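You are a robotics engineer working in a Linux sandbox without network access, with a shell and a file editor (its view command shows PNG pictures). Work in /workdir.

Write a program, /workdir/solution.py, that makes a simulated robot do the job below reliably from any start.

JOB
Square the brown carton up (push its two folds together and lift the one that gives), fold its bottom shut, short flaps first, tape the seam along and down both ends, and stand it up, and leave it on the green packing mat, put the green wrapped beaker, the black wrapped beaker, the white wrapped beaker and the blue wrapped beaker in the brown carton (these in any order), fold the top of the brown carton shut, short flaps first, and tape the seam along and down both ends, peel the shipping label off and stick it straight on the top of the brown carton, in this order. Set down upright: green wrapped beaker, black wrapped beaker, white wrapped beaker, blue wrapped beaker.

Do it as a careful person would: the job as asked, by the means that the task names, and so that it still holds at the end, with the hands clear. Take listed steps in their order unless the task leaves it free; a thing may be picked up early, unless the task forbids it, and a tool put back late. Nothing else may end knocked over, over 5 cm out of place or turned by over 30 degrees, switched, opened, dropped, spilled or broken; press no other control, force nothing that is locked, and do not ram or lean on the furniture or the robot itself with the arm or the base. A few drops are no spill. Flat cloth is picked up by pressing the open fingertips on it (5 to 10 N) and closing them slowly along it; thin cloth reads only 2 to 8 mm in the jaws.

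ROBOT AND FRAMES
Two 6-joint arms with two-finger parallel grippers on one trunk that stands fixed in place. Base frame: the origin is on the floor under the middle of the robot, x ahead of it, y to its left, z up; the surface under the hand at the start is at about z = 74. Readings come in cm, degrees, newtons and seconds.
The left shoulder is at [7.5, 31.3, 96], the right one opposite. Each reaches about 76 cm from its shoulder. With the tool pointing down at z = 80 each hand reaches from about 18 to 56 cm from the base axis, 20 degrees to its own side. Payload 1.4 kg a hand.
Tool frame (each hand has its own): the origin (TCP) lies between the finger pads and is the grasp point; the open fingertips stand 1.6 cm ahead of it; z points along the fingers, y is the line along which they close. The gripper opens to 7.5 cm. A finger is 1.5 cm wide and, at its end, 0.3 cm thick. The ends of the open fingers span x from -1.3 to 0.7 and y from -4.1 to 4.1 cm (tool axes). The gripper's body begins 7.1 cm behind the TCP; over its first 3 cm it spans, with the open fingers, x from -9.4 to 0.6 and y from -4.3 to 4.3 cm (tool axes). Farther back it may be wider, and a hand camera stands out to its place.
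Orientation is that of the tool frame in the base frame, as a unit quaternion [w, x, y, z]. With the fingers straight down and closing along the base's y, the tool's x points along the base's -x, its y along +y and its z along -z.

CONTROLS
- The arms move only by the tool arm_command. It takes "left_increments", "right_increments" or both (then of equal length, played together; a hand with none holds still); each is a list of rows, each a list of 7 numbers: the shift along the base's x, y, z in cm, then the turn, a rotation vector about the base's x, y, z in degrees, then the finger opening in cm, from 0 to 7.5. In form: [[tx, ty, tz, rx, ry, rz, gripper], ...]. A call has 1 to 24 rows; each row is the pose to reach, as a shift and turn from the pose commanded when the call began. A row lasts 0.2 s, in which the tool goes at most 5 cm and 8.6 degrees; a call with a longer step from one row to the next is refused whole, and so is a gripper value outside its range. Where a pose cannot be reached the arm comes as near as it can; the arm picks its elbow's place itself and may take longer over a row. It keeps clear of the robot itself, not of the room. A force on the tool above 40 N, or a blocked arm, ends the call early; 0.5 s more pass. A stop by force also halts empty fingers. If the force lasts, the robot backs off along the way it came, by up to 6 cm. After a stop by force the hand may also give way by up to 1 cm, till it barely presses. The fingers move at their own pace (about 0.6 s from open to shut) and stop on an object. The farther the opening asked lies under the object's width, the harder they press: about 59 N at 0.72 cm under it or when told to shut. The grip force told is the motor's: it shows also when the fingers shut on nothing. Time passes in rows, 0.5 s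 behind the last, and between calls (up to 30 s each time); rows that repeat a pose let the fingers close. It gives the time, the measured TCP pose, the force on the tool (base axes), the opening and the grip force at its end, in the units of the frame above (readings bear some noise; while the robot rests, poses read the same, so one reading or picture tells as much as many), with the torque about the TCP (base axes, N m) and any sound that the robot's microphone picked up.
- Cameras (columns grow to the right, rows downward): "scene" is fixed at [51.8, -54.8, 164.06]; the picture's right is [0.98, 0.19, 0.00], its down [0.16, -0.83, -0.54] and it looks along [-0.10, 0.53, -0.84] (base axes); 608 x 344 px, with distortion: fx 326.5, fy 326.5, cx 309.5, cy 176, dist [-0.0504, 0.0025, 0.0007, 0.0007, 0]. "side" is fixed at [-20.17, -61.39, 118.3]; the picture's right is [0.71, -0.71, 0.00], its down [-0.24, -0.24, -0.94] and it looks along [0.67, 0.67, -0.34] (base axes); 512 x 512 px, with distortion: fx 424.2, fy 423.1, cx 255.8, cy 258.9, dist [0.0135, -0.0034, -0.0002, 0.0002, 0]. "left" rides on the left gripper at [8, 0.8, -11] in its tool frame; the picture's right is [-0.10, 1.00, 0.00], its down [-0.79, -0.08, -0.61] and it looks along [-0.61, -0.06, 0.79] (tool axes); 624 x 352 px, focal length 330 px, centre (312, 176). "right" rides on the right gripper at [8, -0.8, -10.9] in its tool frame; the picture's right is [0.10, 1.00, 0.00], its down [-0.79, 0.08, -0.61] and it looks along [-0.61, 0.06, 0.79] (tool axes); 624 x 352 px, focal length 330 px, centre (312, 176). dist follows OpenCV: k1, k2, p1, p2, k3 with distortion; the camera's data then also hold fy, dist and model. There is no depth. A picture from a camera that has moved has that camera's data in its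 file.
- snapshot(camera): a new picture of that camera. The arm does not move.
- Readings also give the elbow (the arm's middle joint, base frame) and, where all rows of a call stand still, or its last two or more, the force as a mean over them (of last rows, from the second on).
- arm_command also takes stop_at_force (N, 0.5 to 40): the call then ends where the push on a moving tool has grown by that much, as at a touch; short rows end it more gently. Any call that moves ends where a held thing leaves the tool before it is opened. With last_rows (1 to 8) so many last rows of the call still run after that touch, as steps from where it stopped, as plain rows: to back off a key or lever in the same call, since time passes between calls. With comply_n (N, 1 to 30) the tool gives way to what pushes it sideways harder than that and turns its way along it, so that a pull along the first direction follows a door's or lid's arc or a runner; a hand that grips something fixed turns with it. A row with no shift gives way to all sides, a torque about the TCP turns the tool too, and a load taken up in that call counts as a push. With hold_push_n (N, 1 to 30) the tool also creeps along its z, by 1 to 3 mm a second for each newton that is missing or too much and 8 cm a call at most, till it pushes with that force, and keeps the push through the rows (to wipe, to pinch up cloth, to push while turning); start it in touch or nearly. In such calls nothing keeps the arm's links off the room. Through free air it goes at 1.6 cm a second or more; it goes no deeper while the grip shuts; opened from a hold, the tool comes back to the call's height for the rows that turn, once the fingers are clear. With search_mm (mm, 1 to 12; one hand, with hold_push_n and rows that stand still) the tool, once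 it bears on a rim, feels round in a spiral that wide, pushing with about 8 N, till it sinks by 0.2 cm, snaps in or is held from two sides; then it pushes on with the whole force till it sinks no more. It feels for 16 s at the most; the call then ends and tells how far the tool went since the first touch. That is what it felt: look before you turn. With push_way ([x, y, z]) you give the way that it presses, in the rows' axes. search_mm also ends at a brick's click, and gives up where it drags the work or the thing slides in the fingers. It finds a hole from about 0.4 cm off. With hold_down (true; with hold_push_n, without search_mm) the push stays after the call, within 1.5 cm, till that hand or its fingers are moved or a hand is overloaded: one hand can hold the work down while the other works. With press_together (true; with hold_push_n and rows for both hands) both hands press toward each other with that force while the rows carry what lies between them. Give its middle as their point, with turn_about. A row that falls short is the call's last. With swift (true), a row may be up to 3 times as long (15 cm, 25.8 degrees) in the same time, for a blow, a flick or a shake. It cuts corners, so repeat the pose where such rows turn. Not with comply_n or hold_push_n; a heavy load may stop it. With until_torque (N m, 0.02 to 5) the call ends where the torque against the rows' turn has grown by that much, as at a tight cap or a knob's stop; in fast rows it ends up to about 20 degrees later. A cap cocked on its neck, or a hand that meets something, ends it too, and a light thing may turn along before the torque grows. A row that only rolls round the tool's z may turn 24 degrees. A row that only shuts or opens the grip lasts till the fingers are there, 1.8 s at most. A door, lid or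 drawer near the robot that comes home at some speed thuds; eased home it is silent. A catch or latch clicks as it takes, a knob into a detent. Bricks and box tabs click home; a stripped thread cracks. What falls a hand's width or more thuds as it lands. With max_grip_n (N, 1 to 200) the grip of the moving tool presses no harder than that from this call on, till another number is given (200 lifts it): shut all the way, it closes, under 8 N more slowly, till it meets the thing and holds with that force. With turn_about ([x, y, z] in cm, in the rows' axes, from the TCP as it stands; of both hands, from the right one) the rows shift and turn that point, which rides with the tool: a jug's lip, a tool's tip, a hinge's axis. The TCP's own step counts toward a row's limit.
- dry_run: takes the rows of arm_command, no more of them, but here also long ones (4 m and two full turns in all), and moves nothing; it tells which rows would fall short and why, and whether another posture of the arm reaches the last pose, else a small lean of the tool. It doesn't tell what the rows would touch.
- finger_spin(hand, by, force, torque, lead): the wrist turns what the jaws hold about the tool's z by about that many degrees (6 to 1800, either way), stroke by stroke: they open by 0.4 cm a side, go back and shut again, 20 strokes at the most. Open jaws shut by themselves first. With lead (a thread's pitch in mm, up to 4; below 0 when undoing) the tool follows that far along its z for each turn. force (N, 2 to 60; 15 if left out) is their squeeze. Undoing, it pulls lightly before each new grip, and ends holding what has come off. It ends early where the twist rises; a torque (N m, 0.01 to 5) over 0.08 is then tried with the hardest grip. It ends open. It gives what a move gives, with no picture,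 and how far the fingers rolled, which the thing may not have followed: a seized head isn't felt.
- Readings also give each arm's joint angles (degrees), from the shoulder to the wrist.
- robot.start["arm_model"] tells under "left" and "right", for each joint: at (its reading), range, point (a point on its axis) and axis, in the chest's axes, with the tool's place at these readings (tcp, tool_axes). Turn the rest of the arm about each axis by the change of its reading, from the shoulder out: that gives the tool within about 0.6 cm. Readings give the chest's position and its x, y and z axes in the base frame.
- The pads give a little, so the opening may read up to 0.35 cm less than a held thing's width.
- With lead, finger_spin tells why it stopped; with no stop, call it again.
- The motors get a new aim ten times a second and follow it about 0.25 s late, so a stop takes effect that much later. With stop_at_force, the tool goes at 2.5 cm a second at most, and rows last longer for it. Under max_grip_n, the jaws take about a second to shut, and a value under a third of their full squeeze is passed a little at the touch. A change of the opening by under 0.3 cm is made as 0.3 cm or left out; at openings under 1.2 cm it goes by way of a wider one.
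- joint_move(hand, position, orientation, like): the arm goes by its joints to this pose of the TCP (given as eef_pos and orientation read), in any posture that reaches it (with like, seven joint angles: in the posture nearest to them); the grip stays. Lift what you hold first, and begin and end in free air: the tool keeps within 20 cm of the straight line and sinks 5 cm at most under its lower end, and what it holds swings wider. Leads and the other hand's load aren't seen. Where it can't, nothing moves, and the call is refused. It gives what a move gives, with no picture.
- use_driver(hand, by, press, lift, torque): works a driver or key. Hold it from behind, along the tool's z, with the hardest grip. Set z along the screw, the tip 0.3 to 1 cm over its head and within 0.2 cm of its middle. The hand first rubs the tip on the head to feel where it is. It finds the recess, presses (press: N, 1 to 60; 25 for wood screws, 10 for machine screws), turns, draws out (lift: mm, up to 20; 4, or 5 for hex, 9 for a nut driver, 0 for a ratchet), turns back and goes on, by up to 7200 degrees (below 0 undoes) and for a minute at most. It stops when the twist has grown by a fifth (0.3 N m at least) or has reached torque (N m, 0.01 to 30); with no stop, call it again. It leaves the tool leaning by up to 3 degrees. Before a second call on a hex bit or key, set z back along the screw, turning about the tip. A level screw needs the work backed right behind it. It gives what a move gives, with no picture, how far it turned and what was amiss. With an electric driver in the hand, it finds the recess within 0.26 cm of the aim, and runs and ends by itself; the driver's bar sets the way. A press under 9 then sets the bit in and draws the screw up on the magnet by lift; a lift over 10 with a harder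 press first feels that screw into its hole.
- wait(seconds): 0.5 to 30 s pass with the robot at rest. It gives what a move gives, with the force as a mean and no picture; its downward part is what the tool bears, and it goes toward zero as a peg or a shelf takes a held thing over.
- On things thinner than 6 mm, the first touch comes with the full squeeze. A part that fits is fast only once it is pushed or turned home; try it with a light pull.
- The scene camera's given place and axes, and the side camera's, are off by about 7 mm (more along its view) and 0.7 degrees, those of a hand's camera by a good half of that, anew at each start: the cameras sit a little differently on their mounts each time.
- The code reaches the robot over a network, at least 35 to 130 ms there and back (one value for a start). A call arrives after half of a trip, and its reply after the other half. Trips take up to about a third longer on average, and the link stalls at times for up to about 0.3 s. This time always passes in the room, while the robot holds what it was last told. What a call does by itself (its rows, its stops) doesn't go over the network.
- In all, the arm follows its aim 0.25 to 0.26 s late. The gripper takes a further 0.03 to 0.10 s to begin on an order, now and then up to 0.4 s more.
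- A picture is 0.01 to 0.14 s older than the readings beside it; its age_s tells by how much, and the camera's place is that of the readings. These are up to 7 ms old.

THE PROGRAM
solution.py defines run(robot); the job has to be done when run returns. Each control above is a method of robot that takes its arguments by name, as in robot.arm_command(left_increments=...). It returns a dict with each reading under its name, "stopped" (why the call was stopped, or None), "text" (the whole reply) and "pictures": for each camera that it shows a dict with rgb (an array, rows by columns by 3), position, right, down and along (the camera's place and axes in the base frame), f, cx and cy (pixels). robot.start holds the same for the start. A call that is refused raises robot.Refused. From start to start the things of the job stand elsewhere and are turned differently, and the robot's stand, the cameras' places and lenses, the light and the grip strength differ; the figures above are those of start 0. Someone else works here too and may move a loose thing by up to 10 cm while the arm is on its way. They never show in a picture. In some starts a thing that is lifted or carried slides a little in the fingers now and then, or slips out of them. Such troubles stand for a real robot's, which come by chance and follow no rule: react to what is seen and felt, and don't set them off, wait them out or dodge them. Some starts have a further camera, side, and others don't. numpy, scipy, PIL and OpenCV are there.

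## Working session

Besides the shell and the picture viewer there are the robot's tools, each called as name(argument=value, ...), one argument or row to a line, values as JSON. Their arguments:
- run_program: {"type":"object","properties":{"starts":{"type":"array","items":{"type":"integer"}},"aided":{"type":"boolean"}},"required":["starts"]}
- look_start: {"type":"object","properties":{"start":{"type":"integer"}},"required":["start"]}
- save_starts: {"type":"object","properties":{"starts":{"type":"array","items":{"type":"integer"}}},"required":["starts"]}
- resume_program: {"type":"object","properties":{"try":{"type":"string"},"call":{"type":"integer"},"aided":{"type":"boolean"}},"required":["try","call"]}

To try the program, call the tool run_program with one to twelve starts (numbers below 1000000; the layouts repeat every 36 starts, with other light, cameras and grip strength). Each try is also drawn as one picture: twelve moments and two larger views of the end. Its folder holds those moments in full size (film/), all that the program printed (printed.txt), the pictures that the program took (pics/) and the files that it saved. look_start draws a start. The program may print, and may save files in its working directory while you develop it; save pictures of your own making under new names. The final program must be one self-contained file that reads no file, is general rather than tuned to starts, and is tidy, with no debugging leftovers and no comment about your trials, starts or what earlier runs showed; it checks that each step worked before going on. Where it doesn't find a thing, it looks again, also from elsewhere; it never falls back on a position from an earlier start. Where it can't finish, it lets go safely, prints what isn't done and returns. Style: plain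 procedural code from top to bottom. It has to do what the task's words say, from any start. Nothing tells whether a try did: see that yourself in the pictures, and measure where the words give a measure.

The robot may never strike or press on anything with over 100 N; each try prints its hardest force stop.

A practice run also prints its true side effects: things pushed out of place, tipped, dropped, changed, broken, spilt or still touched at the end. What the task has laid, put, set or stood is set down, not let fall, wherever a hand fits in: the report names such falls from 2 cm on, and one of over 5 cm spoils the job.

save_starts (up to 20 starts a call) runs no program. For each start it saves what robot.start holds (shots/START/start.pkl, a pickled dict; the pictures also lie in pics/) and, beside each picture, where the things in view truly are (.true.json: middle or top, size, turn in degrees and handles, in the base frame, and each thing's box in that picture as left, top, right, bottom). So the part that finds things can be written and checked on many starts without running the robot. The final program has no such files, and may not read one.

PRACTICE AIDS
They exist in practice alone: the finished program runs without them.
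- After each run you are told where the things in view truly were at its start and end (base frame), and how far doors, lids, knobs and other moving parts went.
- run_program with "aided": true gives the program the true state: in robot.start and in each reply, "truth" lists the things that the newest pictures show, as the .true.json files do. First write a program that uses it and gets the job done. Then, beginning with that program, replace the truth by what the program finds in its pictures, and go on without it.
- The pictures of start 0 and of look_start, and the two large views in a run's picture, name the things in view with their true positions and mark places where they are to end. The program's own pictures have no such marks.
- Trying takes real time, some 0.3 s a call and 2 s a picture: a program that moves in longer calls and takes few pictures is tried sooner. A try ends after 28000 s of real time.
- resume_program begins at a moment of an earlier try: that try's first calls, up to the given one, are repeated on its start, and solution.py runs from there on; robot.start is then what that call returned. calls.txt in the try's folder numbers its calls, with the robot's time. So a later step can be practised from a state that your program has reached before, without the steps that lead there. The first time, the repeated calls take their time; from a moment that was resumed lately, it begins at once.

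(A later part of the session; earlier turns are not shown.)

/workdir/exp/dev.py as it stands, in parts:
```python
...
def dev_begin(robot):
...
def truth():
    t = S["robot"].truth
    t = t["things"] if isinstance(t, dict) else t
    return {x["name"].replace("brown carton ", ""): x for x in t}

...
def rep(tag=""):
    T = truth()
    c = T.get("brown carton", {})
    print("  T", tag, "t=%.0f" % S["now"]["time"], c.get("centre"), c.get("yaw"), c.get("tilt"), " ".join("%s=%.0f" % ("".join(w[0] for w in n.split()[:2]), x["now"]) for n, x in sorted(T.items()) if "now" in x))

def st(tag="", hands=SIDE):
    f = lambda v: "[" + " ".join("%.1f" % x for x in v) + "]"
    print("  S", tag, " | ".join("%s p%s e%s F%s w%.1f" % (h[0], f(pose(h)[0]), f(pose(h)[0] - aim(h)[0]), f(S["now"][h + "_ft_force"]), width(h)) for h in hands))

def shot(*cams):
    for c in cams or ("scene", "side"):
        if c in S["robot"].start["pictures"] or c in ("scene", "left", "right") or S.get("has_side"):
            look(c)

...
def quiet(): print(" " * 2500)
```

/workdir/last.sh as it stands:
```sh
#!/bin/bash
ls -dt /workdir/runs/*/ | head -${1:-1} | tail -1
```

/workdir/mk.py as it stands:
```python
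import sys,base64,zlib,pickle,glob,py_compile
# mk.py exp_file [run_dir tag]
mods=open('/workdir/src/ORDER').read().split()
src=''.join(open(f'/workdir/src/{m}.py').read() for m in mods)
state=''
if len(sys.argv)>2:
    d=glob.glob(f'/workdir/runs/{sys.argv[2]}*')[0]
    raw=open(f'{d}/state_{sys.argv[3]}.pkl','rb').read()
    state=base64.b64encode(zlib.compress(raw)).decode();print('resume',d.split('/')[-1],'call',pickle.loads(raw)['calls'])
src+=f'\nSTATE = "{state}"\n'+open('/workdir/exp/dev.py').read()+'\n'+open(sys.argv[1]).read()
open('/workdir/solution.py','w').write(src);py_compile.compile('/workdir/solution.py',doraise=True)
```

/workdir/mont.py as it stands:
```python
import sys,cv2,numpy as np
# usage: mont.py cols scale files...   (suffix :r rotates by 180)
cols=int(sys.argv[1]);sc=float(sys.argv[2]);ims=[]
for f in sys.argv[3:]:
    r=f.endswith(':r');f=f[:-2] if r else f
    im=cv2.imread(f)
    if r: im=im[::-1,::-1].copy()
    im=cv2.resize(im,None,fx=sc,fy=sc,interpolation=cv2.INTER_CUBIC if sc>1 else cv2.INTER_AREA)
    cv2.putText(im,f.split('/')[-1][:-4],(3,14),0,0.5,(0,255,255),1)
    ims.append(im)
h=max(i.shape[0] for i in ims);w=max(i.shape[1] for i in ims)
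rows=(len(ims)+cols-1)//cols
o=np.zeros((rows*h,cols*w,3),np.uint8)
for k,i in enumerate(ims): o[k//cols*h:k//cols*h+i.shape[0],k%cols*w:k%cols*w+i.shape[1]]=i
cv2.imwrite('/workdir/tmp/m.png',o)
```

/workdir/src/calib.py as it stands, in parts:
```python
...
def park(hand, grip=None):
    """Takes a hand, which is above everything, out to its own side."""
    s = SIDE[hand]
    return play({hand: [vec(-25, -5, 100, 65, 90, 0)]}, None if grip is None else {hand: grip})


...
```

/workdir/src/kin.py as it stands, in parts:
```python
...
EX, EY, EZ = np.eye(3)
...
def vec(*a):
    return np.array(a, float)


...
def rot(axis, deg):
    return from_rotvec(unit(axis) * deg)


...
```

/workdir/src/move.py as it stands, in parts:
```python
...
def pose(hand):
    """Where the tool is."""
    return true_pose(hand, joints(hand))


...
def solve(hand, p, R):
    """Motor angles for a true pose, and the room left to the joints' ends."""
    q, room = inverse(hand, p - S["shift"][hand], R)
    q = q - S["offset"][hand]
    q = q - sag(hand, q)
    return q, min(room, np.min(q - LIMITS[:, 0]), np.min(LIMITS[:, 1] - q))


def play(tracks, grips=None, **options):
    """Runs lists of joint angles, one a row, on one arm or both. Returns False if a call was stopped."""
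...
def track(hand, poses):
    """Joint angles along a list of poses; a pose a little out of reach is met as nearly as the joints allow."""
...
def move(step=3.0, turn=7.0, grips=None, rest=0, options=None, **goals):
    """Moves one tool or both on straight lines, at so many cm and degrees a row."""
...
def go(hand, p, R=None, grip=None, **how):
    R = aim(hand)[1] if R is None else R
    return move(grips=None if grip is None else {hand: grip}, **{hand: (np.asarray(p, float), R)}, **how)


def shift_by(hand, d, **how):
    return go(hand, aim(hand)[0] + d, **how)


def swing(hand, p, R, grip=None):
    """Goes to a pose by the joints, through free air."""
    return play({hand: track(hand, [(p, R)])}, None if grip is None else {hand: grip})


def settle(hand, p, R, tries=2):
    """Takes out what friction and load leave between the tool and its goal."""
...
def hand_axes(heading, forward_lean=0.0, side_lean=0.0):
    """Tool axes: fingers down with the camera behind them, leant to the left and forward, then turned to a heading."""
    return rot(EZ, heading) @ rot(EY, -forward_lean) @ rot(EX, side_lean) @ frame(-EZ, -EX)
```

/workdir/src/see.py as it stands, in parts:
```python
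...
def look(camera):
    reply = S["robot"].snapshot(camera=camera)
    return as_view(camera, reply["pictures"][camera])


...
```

View /workdir/tmp/m.png

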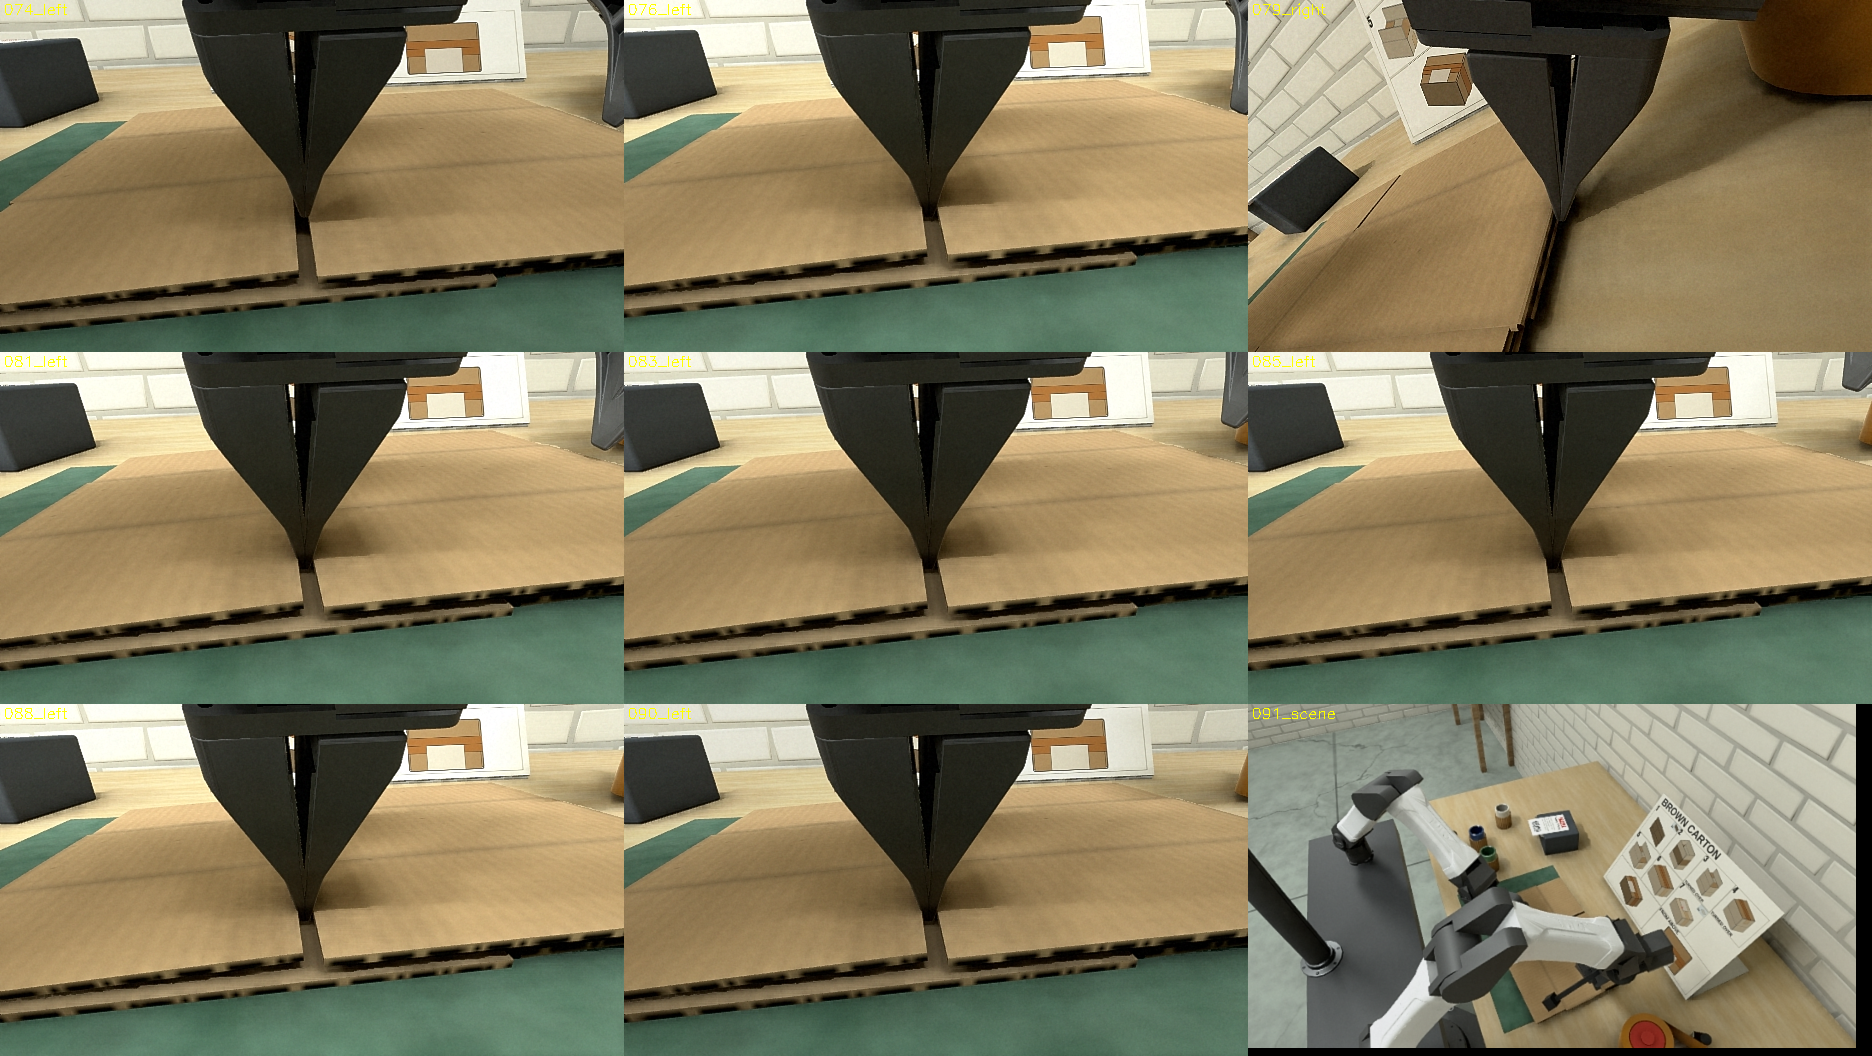

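```bash
cd /workdir; cat > exp/e4.py <<'EOF'
def run(robot):
    dev_begin(robot)
    look("scene")
    c=truth()["brown carton"]; C=np.array(c["centre"]); C[2]=74.2
    X=rot(EZ,c["yaw"])@EX; Zc=np.cross(EZ,X)
    for hand,corner,s in [("left",C-11*X-5*Zc,-1),("right",C+26*X-5*Zc,1)]:
        first=True
        for head,dist in [(s*55,6),(s*20,8),(0,11)]:
            R=hand_axes(c["yaw"]+90+head,42,0)
            d=rot(EZ,head)@Zc
            cam=corner-d*dist+EZ*4.2
            p=cam-R@vec(8,-s*0.8,-11)
            print(hand,p,solve(hand,p,R))
            try:
                if first: swing(hand,p+10*EZ,R,0)
                first=False
                go(hand,p+2*EZ,R); go(hand,p,R,step=0.7); st(); shot(hand)
                shift_by(hand,4*EZ)
            except Failed as e: print(e)
        shift_by(hand,10*EZ); park(hand)
    R=hand_axes(c["yaw"]+90,10,0); p=C+8*X-11.8*Zc-R@vec(0.5,0,1.6)
    swing("right",p+10*EZ,R); go("right",p+2*EZ,R)
    for k in range(6):
        shift_by("right",-0.4*EZ); st("",["right"]); shot("right") if k in (0,5) else None; rep()
    shift_by("right",4*EZ);rep()
    quiet()
EOF
python3 mk.py exp/e4.py 008 cal
```

```text
resume 008_start1 call 52
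```

resume_program(
  try="008_start1",
  call=52,
  aided=true,
)

```text
start 1: the program ran to its end; ended at 124 s after 42 calls; force stops 0; side effects: none; picture: runs/013_start1/film.png
truly, at the start (base frame, cm): brown carton middle [45.6, -1.2, 74.4], turned -87.0 degrees; green packing mat top [42.5, -5.0, 74.2], turned -90.0 degrees; green wrapped beaker middle [39.5, 22.9, 77.6], turned 113.0 degrees; brown carton inside top [41.1, -1.4, 82.0], turned -87.0 degrees; black wrapped beaker middle [30.7, 34.4, 77.6], turned -84.0 degrees; white wrapped beaker middle [49.7, 40.9, 77.6], turned -169.0 degrees; blue wrapped beaker middle [38.9, 33.4, 77.6], turned 131.0 degrees; shipping label middle [60.2, 26.6, 81.5], turned -99.0 degrees; brown carton left bottom flap middle [37.0, 2.0, 75.0], turned to 0.0 degrees (shut 90.0, open 0.0); brown carton front bottom flap middle [36.7, -1.6, 74.4], turned to 0.0 degrees (shut 90.0, open 0.0); brown carton left wall middle [45.4, 2.3, 75.0], turned to 2.0 degrees (shut 90.0, open 0.0); brown carton back bottom flap middle [37.4, -16.5, 75.3], turned to 0.0 degrees (shut 90.0, open 0.0); brown carton back wall middle [46.3, -16.1, 75.3], turned to 178.0 degrees (shut 90.0, open 0.0); brown carton left top flap middle [53.9, 2.7, 75.0], turned to 0.0 degrees (shut 90.0, open 0.0); brown carton front top flap middle [54.5, -0.8, 74.4], turned to 0.0 degrees (shut 90.0, open 0.0); brown carton right wall middle [46.5, -19.7, 74.6], turned to 2.0 degrees (shut 90.0, open 0.0)
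truly, at the end (base frame, cm): brown carton middle [45.7, -1.2, 74.4], turned -88.0 degrees; green packing mat top [42.5, -5.0, 74.2], turned -90.0 degrees; green wrapped beaker middle [39.5, 22.9, 77.6], turned 113.0 degrees; brown carton inside top [41.2, -1.4, 82.1], turned -88.0 degrees; black wrapped beaker middle [30.7, 34.4, 77.6], turned -84.0 degrees; white wrapped beaker middle [49.7, 40.9, 77.6], turned -169.0 degrees; blue wrapped beaker middle [38.9, 33.4, 77.6], turned 131.0 degrees; shipping label middle [60.2, 26.6, 81.5], turned -99.0 degrees; brown carton back bottom flap middle [37.4, -16.5, 75.3], turned to 0.5 degrees (shut 90.0, open 0.0); brown carton front bottom flap middle [36.8, -1.5, 74.4], turned to 0.0 degrees (shut 90.0, open 0.0); brown carton right bottom flap middle [37.9, -20.0, 74.6], turned to -0.1 degrees (shut 90.0, open 0.0); brown carton left bottom flap middle [37.1, 2.0, 75.0], turned to 0.0 degrees (shut 90.0, open 0.0); brown carton back wall middle [46.3, -16.2, 75.3], turned to 178.0 degrees (shut 90.0, open 0.0); brown carton right wall middle [46.4, -19.7, 74.6], turned to 2.0 degrees (shut 90.0, open 0.0); brown carton left wall middle [45.6, 2.3, 75.0], turned to 2.0 degrees (shut 90.0, open 0.0); brown carton back top flap middle [55.1, -15.8, 75.3], turned to 0.0 degrees (shut 90.0, open 0.0)
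truly, parts that move: brown carton left bottom flap turns from 90 (shut) to 0 (open) degrees: 0 at the start, 0 to 0 on the way, 0 at the end; brown carton front bottom flap turns from 90 (shut) to 0 (open) degrees: 0 at the start, 0 to 0 on the way, 0 at the end; brown carton left wall turns from 90 (shut) to 0 (open) degrees: 2 at the start, 2 to 2 on the way, 2 at the end; brown carton back bottom flap turns from 90 (shut) to 0 (open) degrees: 0 at the start, 0 to 0.6 on the way, 0.5 at the end; brown carton back wall turns from 90 (shut) to 0 (open) degrees: 178 at the start, 178 to 178 on the way, 178 at the end; brown carton left top flap turns from 90 (shut) to 0 (open) degrees: 0 at the start, 0 to 0 on the way, 0 at the end; brown carton front top flap turns from 90 (shut) to 0 (open) degrees: 0 at the start, 0 to 0 on the way, 0 at the end; brown carton right wall turns from 90 (shut) to 0 (open) degrees: 2 at the start, 2 to 2 on the way, 2 at the end
```

```bash
cd /workdir; d=$(./last.sh); cat $d/printed.txt | cut -c1-170 | head -60; python3 mont.py 3 1 $(ls $d/pics/*_left.png $d/pics/*_right.png | sed 's/$/:r/')
```

```text
left [43.9   3.27 75.58] (array([ 31.61,  38.36, 119.12, -21.03,  74.07, -13.49]), np.float64(55.23196817227621))
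  S  l p[44.3 3.1 76.8] e[0.4 -0.2 1.3] F[-3.6 2.6 5.8] w0.0 | r p[32.2 -43.3 102.8] e[0.0 0.2 -0.1] F[0.5 -0.7 0.7] w7.5
left [44.87  7.21 75.58] (array([ 32.95,  36.56, 123.34, -24.21,  98.43,  13.95]), np.float64(51.01257228143591))
  S  l p[45.2 7.0 76.7] e[0.3 -0.2 1.1] F[-1.6 0.9 4.7] w0.0 | r p[32.2 -43.3 102.8] e[0.0 0.2 -0.1] F[0.8 -0.3 0.7] w7.5
left [42.38  8.85 75.58] (array([ 36.98,  34.28, 126.24, -18.51, 113.39,  33.87]), np.float64(48.121614769322775))
  S  l p[42.7 8.7 76.6] e[0.4 -0.2 1.0] F[-1.9 0.7 4.3] w0.0 | r p[32.2 -43.3 102.8] e[0.0 0.2 -0.1] F[-0.3 -0.5 0.7] w7.5
right [ 45.16 -20.81  75.58] (array([  4.5 ,  37.43, 116.89,   3.43,  58.02, -46.4 ]), np.float64(55.342998380234654))
  S  l p[31.6 42.0 101.7] e[-0.0 0.2 -0.4] F[0.0 -0.4 -0.7] w0.0 | r p[45.5 -20.9 76.1] e[0.3 -0.1 0.5] F[-1.7 -1.0 3.3] w0.0
right [ 46.54 -24.62  75.58] (array([  4.36,  35.1 , 125.31, -15.12,  78.22, -15.29]), np.float64(49.69364339977176))
  S  l p[31.7 42.0 101.8] e[0.0 0.2 -0.4] F[0.3 0.3 -0.6] w0.0 | r p[46.6 -24.6 76.2] e[0.1 0.1 0.6] F[0.3 -1.1 1.5] w0.0
right [ 44.23 -26.51  75.58] (array([  6.04,  31.78, 133.23, -21.22,  92.8 ,   1.05]), np.float64(41.77084374044796))
  S  l p[31.7 42.0 101.8] e[0.0 0.2 -0.4] F[-0.4 -1.0 -0.3] w0.0 | r p[44.5 -26.5 75.8] e[0.3 -0.0 0.2] F[0.1 -0.2 0.9] w0.0
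  S  r p[34.5 -9.5 77.7] e[0.0 0.3 0.3] F[-0.2 -0.2 0.3] w0.0
  T  t=119 [45.7, -1.2, 74.4] -88.0 0 bb=0 bt=0 bw=178 fb=0 ft=0 lb=0 lw=2 rb=0
  S  r p[34.4 -9.5 77.3] e[-0.0 0.3 0.2] F[0.3 0.5 0.3] w0.0
  T  t=120 [45.7, -1.2, 74.4] -88.0 0 bb=0 bt=0 bw=178 fb=0 ft=0 lb=0 lw=2 rb=0
  S  r p[34.5 -9.4 77.0] e[0.1 0.4 0.3] F[0.3 -0.2 0.4] w0.0
  T  t=121 [45.7, -1.2, 74.4] -88.0 0 bb=0 bt=0 bw=178 fb=0 ft=0 lb=0 lw=2 rb=0
  S  r p[34.5 -9.4 76.7] e[0.1 0.4 0.4] F[-1.3 0.9 2.1] w0.0
  T  t=122 [45.7, -1.2, 74.4] -88.0 0 bb=0 bt=0 bw=178 fb=0 ft=0 lb=0 lw=2 rb=-0
  S  r p[34.5 -9.4 76.7] e[0.1 0.4 0.8] F[-2.3 -0.6 4.8] w0.0
  T  t=122 [45.7, -1.2, 74.4] -88.0 0 bb=0 bt=0 bw=178 fb=0 ft=0 lb=0 lw=2 rb=-0
  S  r p[34.5 -9.4 76.7] e[0.1 0.4 1.2] F[-1.6 -0.8 6.0] w0.0
  T  t=123 [45.7, -1.2, 74.4] -88.0 0 bb=1 bt=0 bw=178 fb=0 ft=0 lb=0 lw=2 rb=-0
  T  t=124 [45.7, -1.2, 74.4] -88.0 0 bb=0 bt=0 bw=178 fb=0 ft=0 lb=0 lw=2 rb=-0
                                                                                                                                                                          
```

View /workdir/tmp/m.png

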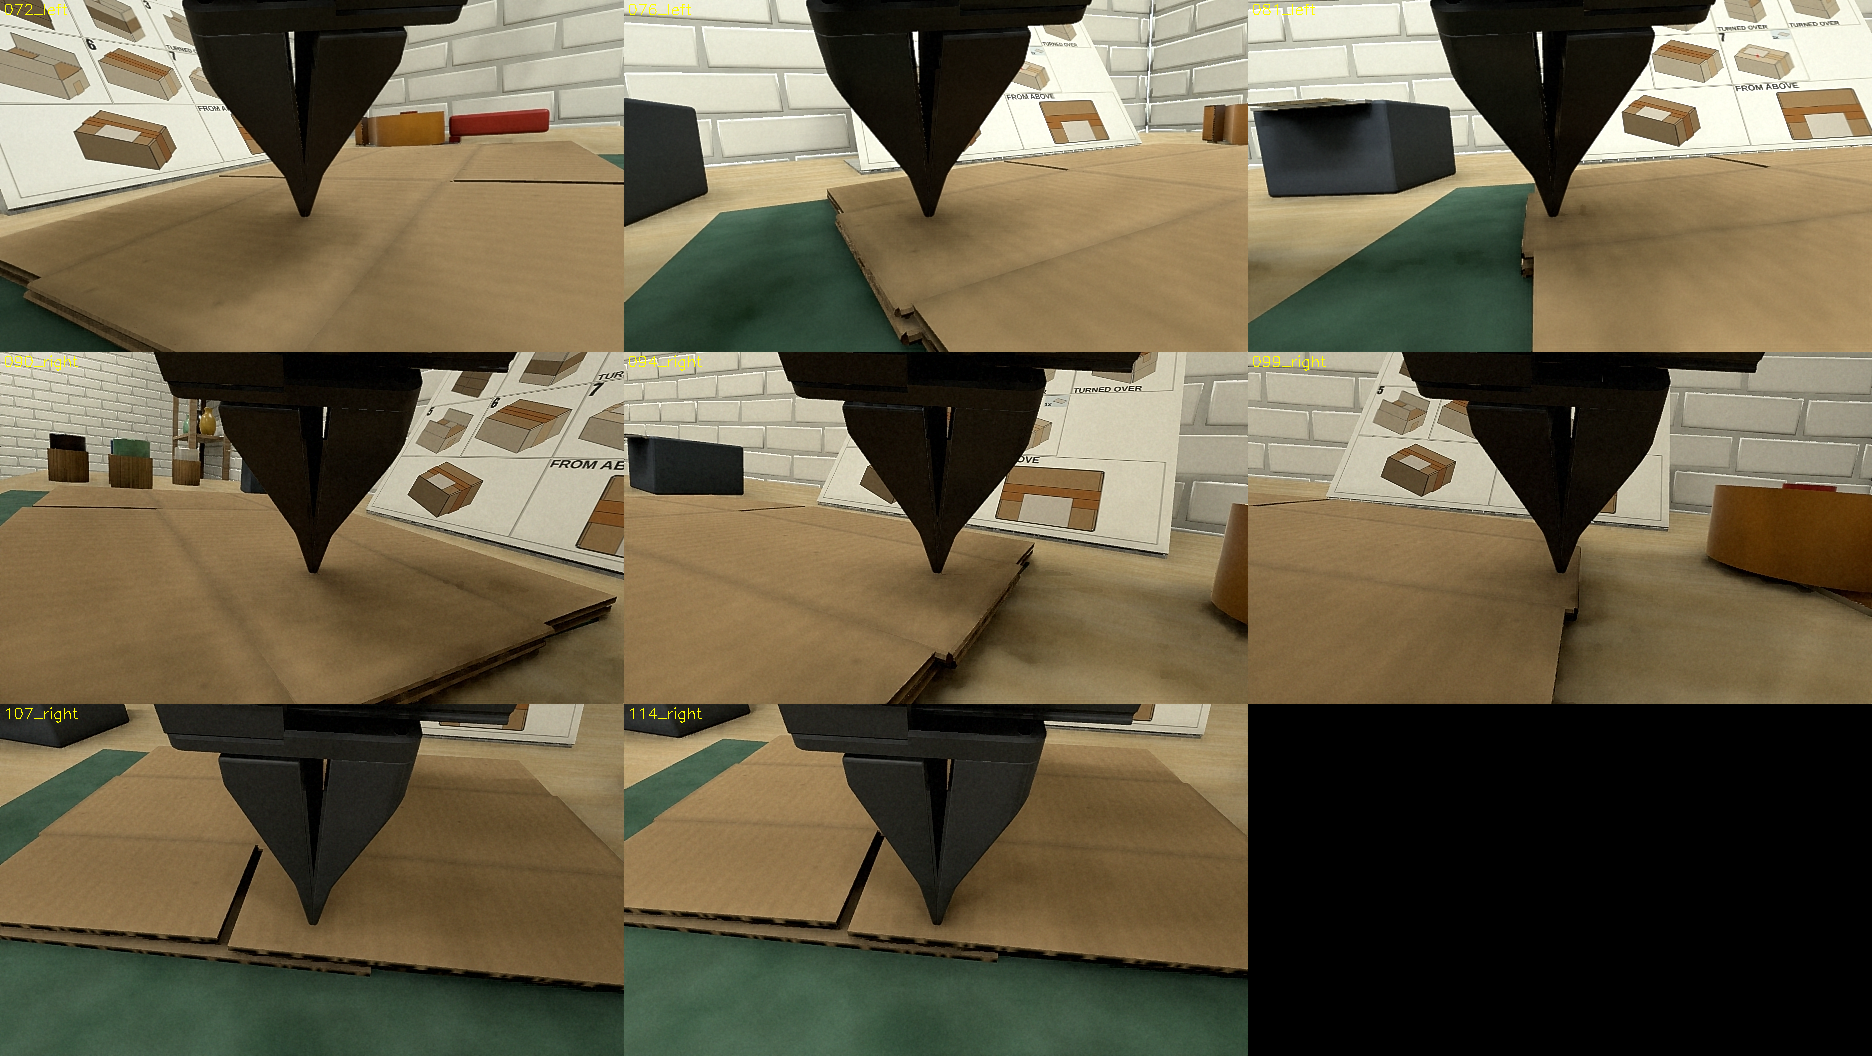

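```bash
cd /workdir; d=$(./last.sh); cat crop.py; python3 - <<'EOF'
import cv2,glob,numpy as np
d=glob.glob('/workdir/runs/013*')[0]
def c(n,x0,y0,w,h,s):
    im=cv2.imread(f'{d}/pics/{n}.png')[::-1,::-1]
    im=im[y0:y0+h,x0:x0+w]
    im=(255*(im/255.)**0.55).astype(np.uint8)
    return cv2.resize(im,None,fx=s,fy=s,interpolation=cv2.INTER_CUBIC)
a=np.hstack([c('076_left',230,262,110,90,7),c('094_right',275,262,110,90,7)])
b=np.hstack([c('072_left',0,240,110,90,7),c('090_right',505,230,110,90,7)])
cv2.imwrite('/workdir/tmp/m.png',np.vstack([a,b]))
EOF
```

```text
import sys,cv2,numpy as np
# crop.py cols scale file:x0,y0,x1,y1[:r] ...
cols=int(sys.argv[1]);sc=float(sys.argv[2]);ims=[]
for a in sys.argv[3:]:
    p=a.split(':');im=cv2.imread(p[0]);x0,y0,x1,y1=map(int,p[1].split(','));im=im[y0:y1,x0:x1]
    if 'r' in p[2:]: im=im[::-1,::-1]
    if 'g' in p[2:]: im=(255*(im/255.)**0.6).astype(np.uint8)
    im=cv2.resize(im,None,fx=sc,fy=sc,interpolation=cv2.INTER_CUBIC);cv2.putText(im,p[0].split('/')[-1][:-4],(3,14),0,0.5,(0,255,255),1);ims.append(im)
h=max(i.shape[0] for i in ims);w=max(i.shape[1] for i in ims);rows=(len(ims)+cols-1)//cols
o=np.zeros((rows*h,cols*w,3),np.uint8)
for k,i in enumerate(ims): o[k//cols*h:k//cols*h+i.shape[0],k%cols*w:k%cols*w+i.shape[1]]=i
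cv2.imwrite('/workdir/tmp/m.png',o)
```

View /workdir/tmp/m.png

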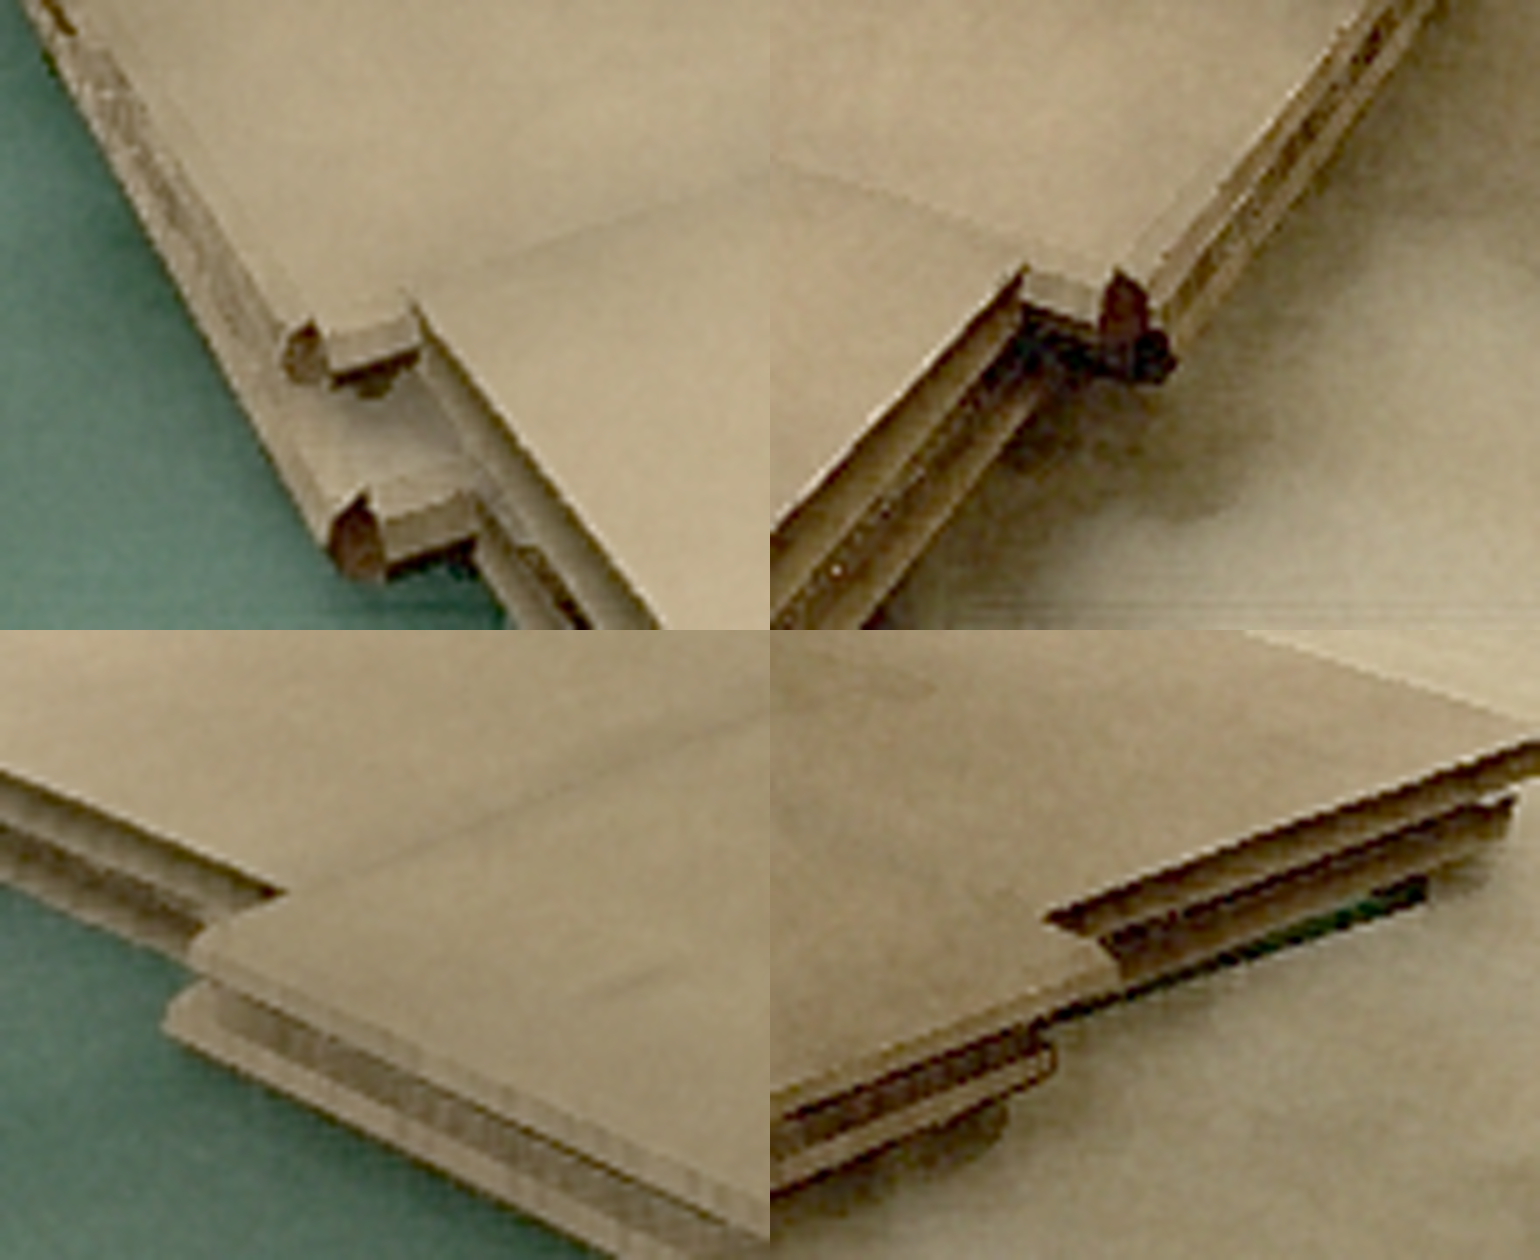

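```bash
cd /workdir; cat > exp/e4.py <<'EOF'
def run(robot):
    dev_begin(robot)
    look("scene")
    c=truth()["brown carton"]; C=np.array(c["centre"]); C[2]=74.2
    X=rot(EZ,c["yaw"])@EX; Zc=np.cross(EZ,X)
    RL=hand_axes(c["yaw"]+180,0,-60); RR=hand_axes(c["yaw"]+90,10,45)
    oL=RL@vec(0.5,3.85,1.6); oR=RR@vec(0.5,0,1.6)
    fl=C+7*X-12.55*Zc; fr=C+26.1*X
    print(solve("left",fl-oL,RL))
    play({"left":track("left",[(fl-1.5*Zc+12*EZ-oL,RL)]),"right":track("right",[(fr+2*X+12*EZ-oR,RR)])},{"left":7.5,"right":0})
    pl=fl-0.7*Zc+0.55*EZ-oL; pr=fr+1*X+0.2*EZ-oR
    move(left=(pl+EZ,RL),right=(pr+EZ,RR),step=2); go("left",pl); settle("left",pl,RL,4); st()
    shot("left")
    for k in range(7):
        shift_by("left",0.9*Zc,step=0.7); st("",["left"]); print("tip",pose("left")[0]+oL); shot("left") if k in (1,3,6) else None; rep()
    shot()
    go("right",pr); go("right",fr-1.5*X-0.2*EZ-oR,step=0.7); st(); rep(); shot("right")
    for th in [8,15,25,35,45]:
        a=np.radians(th)
        go("right",C+11*X+13*(X*np.cos(a)+EZ*np.sin(a))-oR,step=1); st(th); rep()
    shot()
    for th in [35,25,15,8,0]:
        a=np.radians(th)
        go("right",C+11*X+13*(X*np.cos(a)+EZ*np.sin(a))-oR,step=1); st(th); rep()
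    shift_by("left",-7*Zc,step=1); shot(); rep()
    quiet()
EOF
python3 mk.py exp/e4.py 008 cal
```

```text
resume 008_start1 call 52
```

resume_program(
  try="008_start1",
  call=52,
  aided=true,
)

```text
start 1: the program crashed; ended at 79 s after 1 calls; force stops 0; side effects: none; picture: runs/014_start1/film.png
truly, at the start (base frame, cm): brown carton middle [45.6, -1.2, 74.4], turned -87.0 degrees; green packing mat top [42.5, -5.0, 74.2], turned -90.0 degrees; green wrapped beaker middle [39.5, 22.9, 77.6], turned 113.0 degrees; brown carton inside top [41.1, -1.4, 82.0], turned -87.0 degrees; black wrapped beaker middle [30.7, 34.4, 77.6], turned -84.0 degrees; white wrapped beaker middle [49.7, 40.9, 77.6], turned -169.0 degrees; blue wrapped beaker middle [38.9, 33.4, 77.6], turned 131.0 degrees; shipping label middle [60.2, 26.6, 81.5], turned -99.0 degrees; brown carton left bottom flap middle [37.0, 2.0, 75.0], turned to 0.0 degrees (shut 90.0, open 0.0); brown carton front bottom flap middle [36.7, -1.6, 74.4], turned to 0.0 degrees (shut 90.0, open 0.0); brown carton left wall middle [45.4, 2.3, 75.0], turned to 2.0 degrees (shut 90.0, open 0.0); brown carton back bottom flap middle [37.4, -16.5, 75.3], turned to 0.0 degrees (shut 90.0, open 0.0); brown carton back wall middle [46.3, -16.1, 75.3], turned to 178.0 degrees (shut 90.0, open 0.0); brown carton left top flap middle [53.9, 2.7, 75.0], turned to 0.0 degrees (shut 90.0, open 0.0); brown carton front top flap middle [54.5, -0.8, 74.4], turned to 0.0 degrees (shut 90.0, open 0.0); brown carton right wall middle [46.5, -19.7, 74.6], turned to 2.0 degrees (shut 90.0, open 0.0)
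truly, at the end (base frame, cm): brown carton middle [45.6, -1.2, 74.4], turned -87.0 degrees; green packing mat top [42.5, -5.0, 74.2], turned -90.0 degrees; green wrapped beaker middle [39.5, 22.9, 77.6], turned 113.0 degrees; brown carton inside top [41.1, -1.4, 82.0], turned -87.0 degrees; black wrapped beaker middle [30.7, 34.4, 77.6], turned -84.0 degrees; white wrapped beaker middle [49.7, 40.9, 77.6], turned -169.0 degrees; blue wrapped beaker middle [38.9, 33.4, 77.6], turned 131.0 degrees; shipping label middle [60.2, 26.6, 81.5], turned -99.0 degrees; red tape gun middle [50.5, -42.4, 76.9], turned 5.0 degrees; brown carton back bottom flap middle [37.4, -16.5, 75.3], turned to 0.0 degrees (shut 90.0, open 0.0); brown carton back wall middle [46.3, -16.1, 75.3], turned to 178.0 degrees (shut 90.0, open 0.0); label feeder middle [62.8, 26.2, 77.7], turned -99.0 degrees; brown carton right top flap middle [54.9, -19.3, 74.6], turned to -0.0 degrees (shut 90.0, open 0.0)
truly, parts that move: brown carton left bottom flap turns from 90 (shut) to 0 (open) degrees: 0 at the start, 0 to 0 on the way, 0 at the end; brown carton front bottom flap turns from 90 (shut) to 0 (open) degrees: 0 at the start, 0 to 0 on the way, 0 at the end; brown carton left wall turns from 90 (shut) to 0 (open) degrees: 2 at the start, 2 to 2 on the way, 2 at the end; brown carton back bottom flap turns from 90 (shut) to 0 (open) degrees: 0 at the start, 0 to 0 on the way, 0 at the end; brown carton back wall turns from 90 (shut) to 0 (open) degrees: 178 at the start, 178 to 178 on the way, 178 at the end; brown carton left top flap turns from 90 (shut) to 0 (open) degrees: 0 at the start, 0 to 0 on the way, 0 at the end; brown carton front top flap turns from 90 (shut) to 0 (open) degrees: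 0 at the start, 0 to 0 on the way, 0 at the end; brown carton right wall turns from 90 (shut) to 0 (open) degrees: 2 at the start, 2 to 2 on the way, 2 at the end
(array([ 69.82,  44.38, 119.42, -14.34, 143.8 , 150.12]), np.float64(-32.117296846855254))
Traceback (most recent call last):
  File "solution.py", line 607, in run
    play({"left":track("left",[(fl-1.5*Zc+12*EZ-oL,RL)]),"right":track("right",[(fr+2*X+12*EZ-oR,RR)])},{"left":7.5,"right":0})
                 ~~~~~^^^^^^^^^^^^^^^^^^^^^^^^^^^^^^^^^^
  File "solution.py", line 205, in track
    raise Failed("a pose is out of the %s arm's reach" % hand)
<run_path>.Failed: a pose is out of the left arm's reach
```

```bash
cd /workdir; d=$(./last.sh); cat $d/printed.txt | cut -c1-170 | head -60; python3 mont.py 3 1 $(ls $d/pics/*_left.png $d/pics/*_right.png | sed 's/$/:r/') $(ls $d/pics/*_scene.png | tail -3)
```

```text
(array([ 69.82,  44.38, 119.42, -14.34, 143.8 , 150.12]), np.float64(-32.117296846855254))
Traceback (most recent call last):
  File "solution.py", line 607, in run
    play({"left":track("left",[(fl-1.5*Zc+12*EZ-oL,RL)]),"right":track("right",[(fr+2*X+12*EZ-oR,RR)])},{"left":7.5,"right":0})
                 ~~~~~^^^^^^^^^^^^^^^^^^^^^^^^^^^^^^^^^^
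  File "solution.py", line 205, in track
    raise Failed("a pose is out of the %s arm's reach" % hand)
<run_path>.Failed: a pose is out of the left arm's reachls: cannot access '/workdir/runs/014_start1//pics/*_left.png': No such file or directory
ls: cannot access '/workdir/runs/014_start1//pics/*_right.png': No such file or directory
```

View /workdir/tmp/m.png

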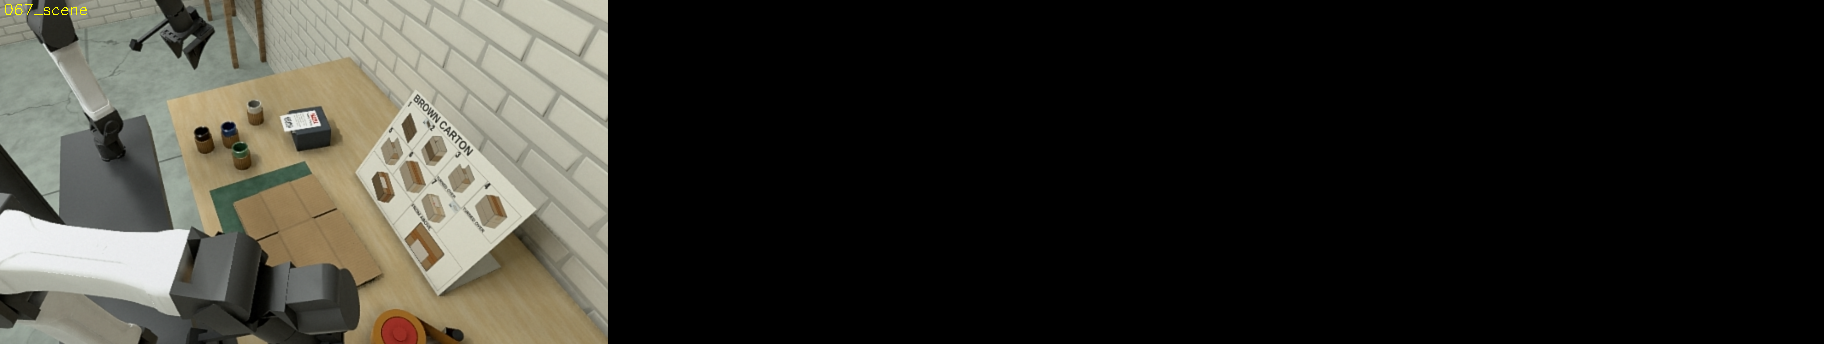

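```bash
cd /workdir; sed -i 's/RL=hand_axes(c\["yaw"\]+180,0,-60)/RL=hand_axes(c["yaw"],0,60)/; s/oL=RL@vec(0.5,3.85,1.6)/oL=RL@vec(0.5,-3.85,1.6)/' exp/e4.py; python3 mk.py exp/e4.py 008 cal; cat fake.py; python3 fake.py | cut -c1-150 | head -5
```

```text
resume 008_start1 call 52
# runs solution.py against a robot that just follows the rows (checks reach and crashes only)
import sys,pickle,glob,os,numpy as np
os.chdir('/workdir/tmp')
G={};exec(compile(open('/workdir/solution.py').read(),'solution.py','exec'),G)
import base64,zlib
S0=pickle.loads(zlib.decompress(base64.b64decode(G['STATE'])))
shot=pickle.load(open('/workdir/shots/1/start.pkl','rb'))
class Fake:
    Refused=Exception
    def __init__(s):
        s.now=dict(S0['now']);s.now['text']='time';s.now['pictures']=shot['pictures'];s.now['stopped']=None
        s.q={h:S0['aim'][h].copy() for h in G['SIDE']};s.start=dict(s.now);s.low={}
    def arm_command(s,**kw):
        for h in G['SIDE']:
            rows=kw.get(h+'_increments')
            if not rows: continue
            p0,R0=G['forward'](h,s.q[h])[:2]
            r=rows[-1];p=p0+r[:3];R=G['from_rotvec'](r[3:6])@R0
            s.q[h],room=G['inverse'](h,p,R)
            if room<1.5: print('   LOW ROOM',h,round(room),s.q[h].round())
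            s.now=dict(s.now);s.now[h+'_joint angles']=list(np.insert(s.q[h],2,0));s.now[h+'_eef_pos']=list(p);s.now[h+'_orientation']=G['to_quat'](R);s.now[h+'_width']=r[6]
        return s.now
    def snapshot(s,camera): return s.now
    def wait(s,seconds): return s.now
G['st']=G['rep']=G['quiet']=lambda *a,**k:None
G['run'](Fake());print('fake ok')
(array([ 73.48,  57.09,  88.15,   9.12, 145.34, -23.84]), np.float64(30.6929512674717))
tip [33.63 -8.83 74.75]
tip [34.53 -8.78 74.75]
tip [35.43 -8.73 74.74]
tip [36.33 -8.68 74.74]
```

resume_program(
  try="008_start1",
  call=52,
  aided=true,
)

```text
start 1: the program ran to its end; ended at 113 s after 39 calls; force stops 0; side effects: carton back bottom is still touched; picture: runs/015_start1/film.png
truly, at the start (base frame, cm): brown carton middle [45.6, -1.2, 74.4], turned -87.0 degrees; green packing mat top [42.5, -5.0, 74.2], turned -90.0 degrees; green wrapped beaker middle [39.5, 22.9, 77.6], turned 113.0 degrees; brown carton inside top [41.1, -1.4, 82.0], turned -87.0 degrees; black wrapped beaker middle [30.7, 34.4, 77.6], turned -84.0 degrees; white wrapped beaker middle [49.7, 40.9, 77.6], turned -169.0 degrees; blue wrapped beaker middle [38.9, 33.4, 77.6], turned 131.0 degrees; shipping label middle [60.2, 26.6, 81.5], turned -99.0 degrees; brown carton left bottom flap middle [37.0, 2.0, 75.0], turned to 0.0 degrees (shut 90.0, open 0.0); brown carton front bottom flap middle [36.7, -1.6, 74.4], turned to 0.0 degrees (shut 90.0, open 0.0); brown carton left wall middle [45.4, 2.3, 75.0], turned to 2.0 degrees (shut 90.0, open 0.0); brown carton back bottom flap middle [37.4, -16.5, 75.3], turned to 0.0 degrees (shut 90.0, open 0.0); brown carton back wall middle [46.3, -16.1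, 75.3], turned to 178.0 degrees (shut 90.0, open 0.0); brown carton left top flap middle [53.9, 2.7, 75.0], turned to 0.0 degrees (shut 90.0, open 0.0); brown carton front top flap middle [54.5, -0.8, 74.4], turned to 0.0 degrees (shut 90.0, open 0.0); brown carton right wall middle [46.5, -19.7, 74.6], turned to 2.0 degrees (shut 90.0, open 0.0)
truly, at the end (base frame, cm): brown carton middle [51.0, 0.8, 74.7], turned -88.0 degrees; green packing mat top [42.5, -5.0, 74.2], turned -90.0 degrees; green wrapped beaker middle [39.5, 22.9, 77.6], turned 113.0 degrees; brown carton inside top [46.6, 0.4, 82.4], turned -88.0 degrees; black wrapped beaker middle [30.7, 34.4, 77.6], turned -84.0 degrees; white wrapped beaker middle [49.7, 40.9, 77.6], turned -169.0 degrees; blue wrapped beaker middle [38.9, 33.4, 77.6], turned 131.0 degrees; shipping label middle [60.2, 26.6, 81.5], turned -99.0 degrees; brown carton right bottom flap middle [43.0, -18.0, 74.4], turned to -0.0 degrees (shut 90.0, open 0.0); brown carton right wall middle [51.5, -17.8, 74.4], turned to 2.0 degrees (shut 90.0, open 0.0); brown carton back bottom flap middle [42.5, -14.5, 75.2], turned to -0.2 degrees (shut 90.0, open 0.0); brown carton back wall middle [51.4, -14.2, 75.2], turned to 178.0 degrees (shut 90.0, open 0.0); brown carton front bottom flap middle [42.1, 0.5, 74.7], turned to -0.0 degrees (shut 90.0, open 0.0); brown carton left bottom flap middle [42.4, 4.0, 75.4], turned to 0.0 degrees (shut 90.0, open 0.0); red tape gun middle [50.5, -42.4, 76.9], turned 5.0 degrees; brown carton back top flap middle [60.3, -14.0, 75.2], turned to 0.0 degrees (shut 90.0, open 0.0)
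truly, parts that move: brown carton left bottom flap turns from 90 (shut) to 0 (open) degrees: 0 at the start, 0 to 0 on the way, 0 at the end; brown carton front bottom flap turns from 90 (shut) to 0 (open) degrees: 0 at the start, 0 to 0 on the way, -0 at the end; brown carton left wall turns from 90 (shut) to 0 (open) degrees: 2 at the start, 2 to 2 on the way, 2 at the end; brown carton back bottom flap turns from 90 (shut) to 0 (open) degrees: 0 at the start, -0.2 to 0 on the way, -0.2 at the end; brown carton back wall turns from 90 (shut) to 0 (open) degrees: 178 at the start, 178 to 178 on the way, 178 at the end; brown carton left top flap turns from 90 (shut) to 0 (open) degrees: 0 at the start, 0 to 0 on the way, 0 at the end; brown carton front top flap turns from 90 (shut) to 0 (open) degrees: 0 at the start, 0 to 0 on the way, 0 at the end; brown carton right wall turns from 90 (shut) to 0 (open) degrees: 2 at the start, 2 to 2 on the way, 2 at the end
```

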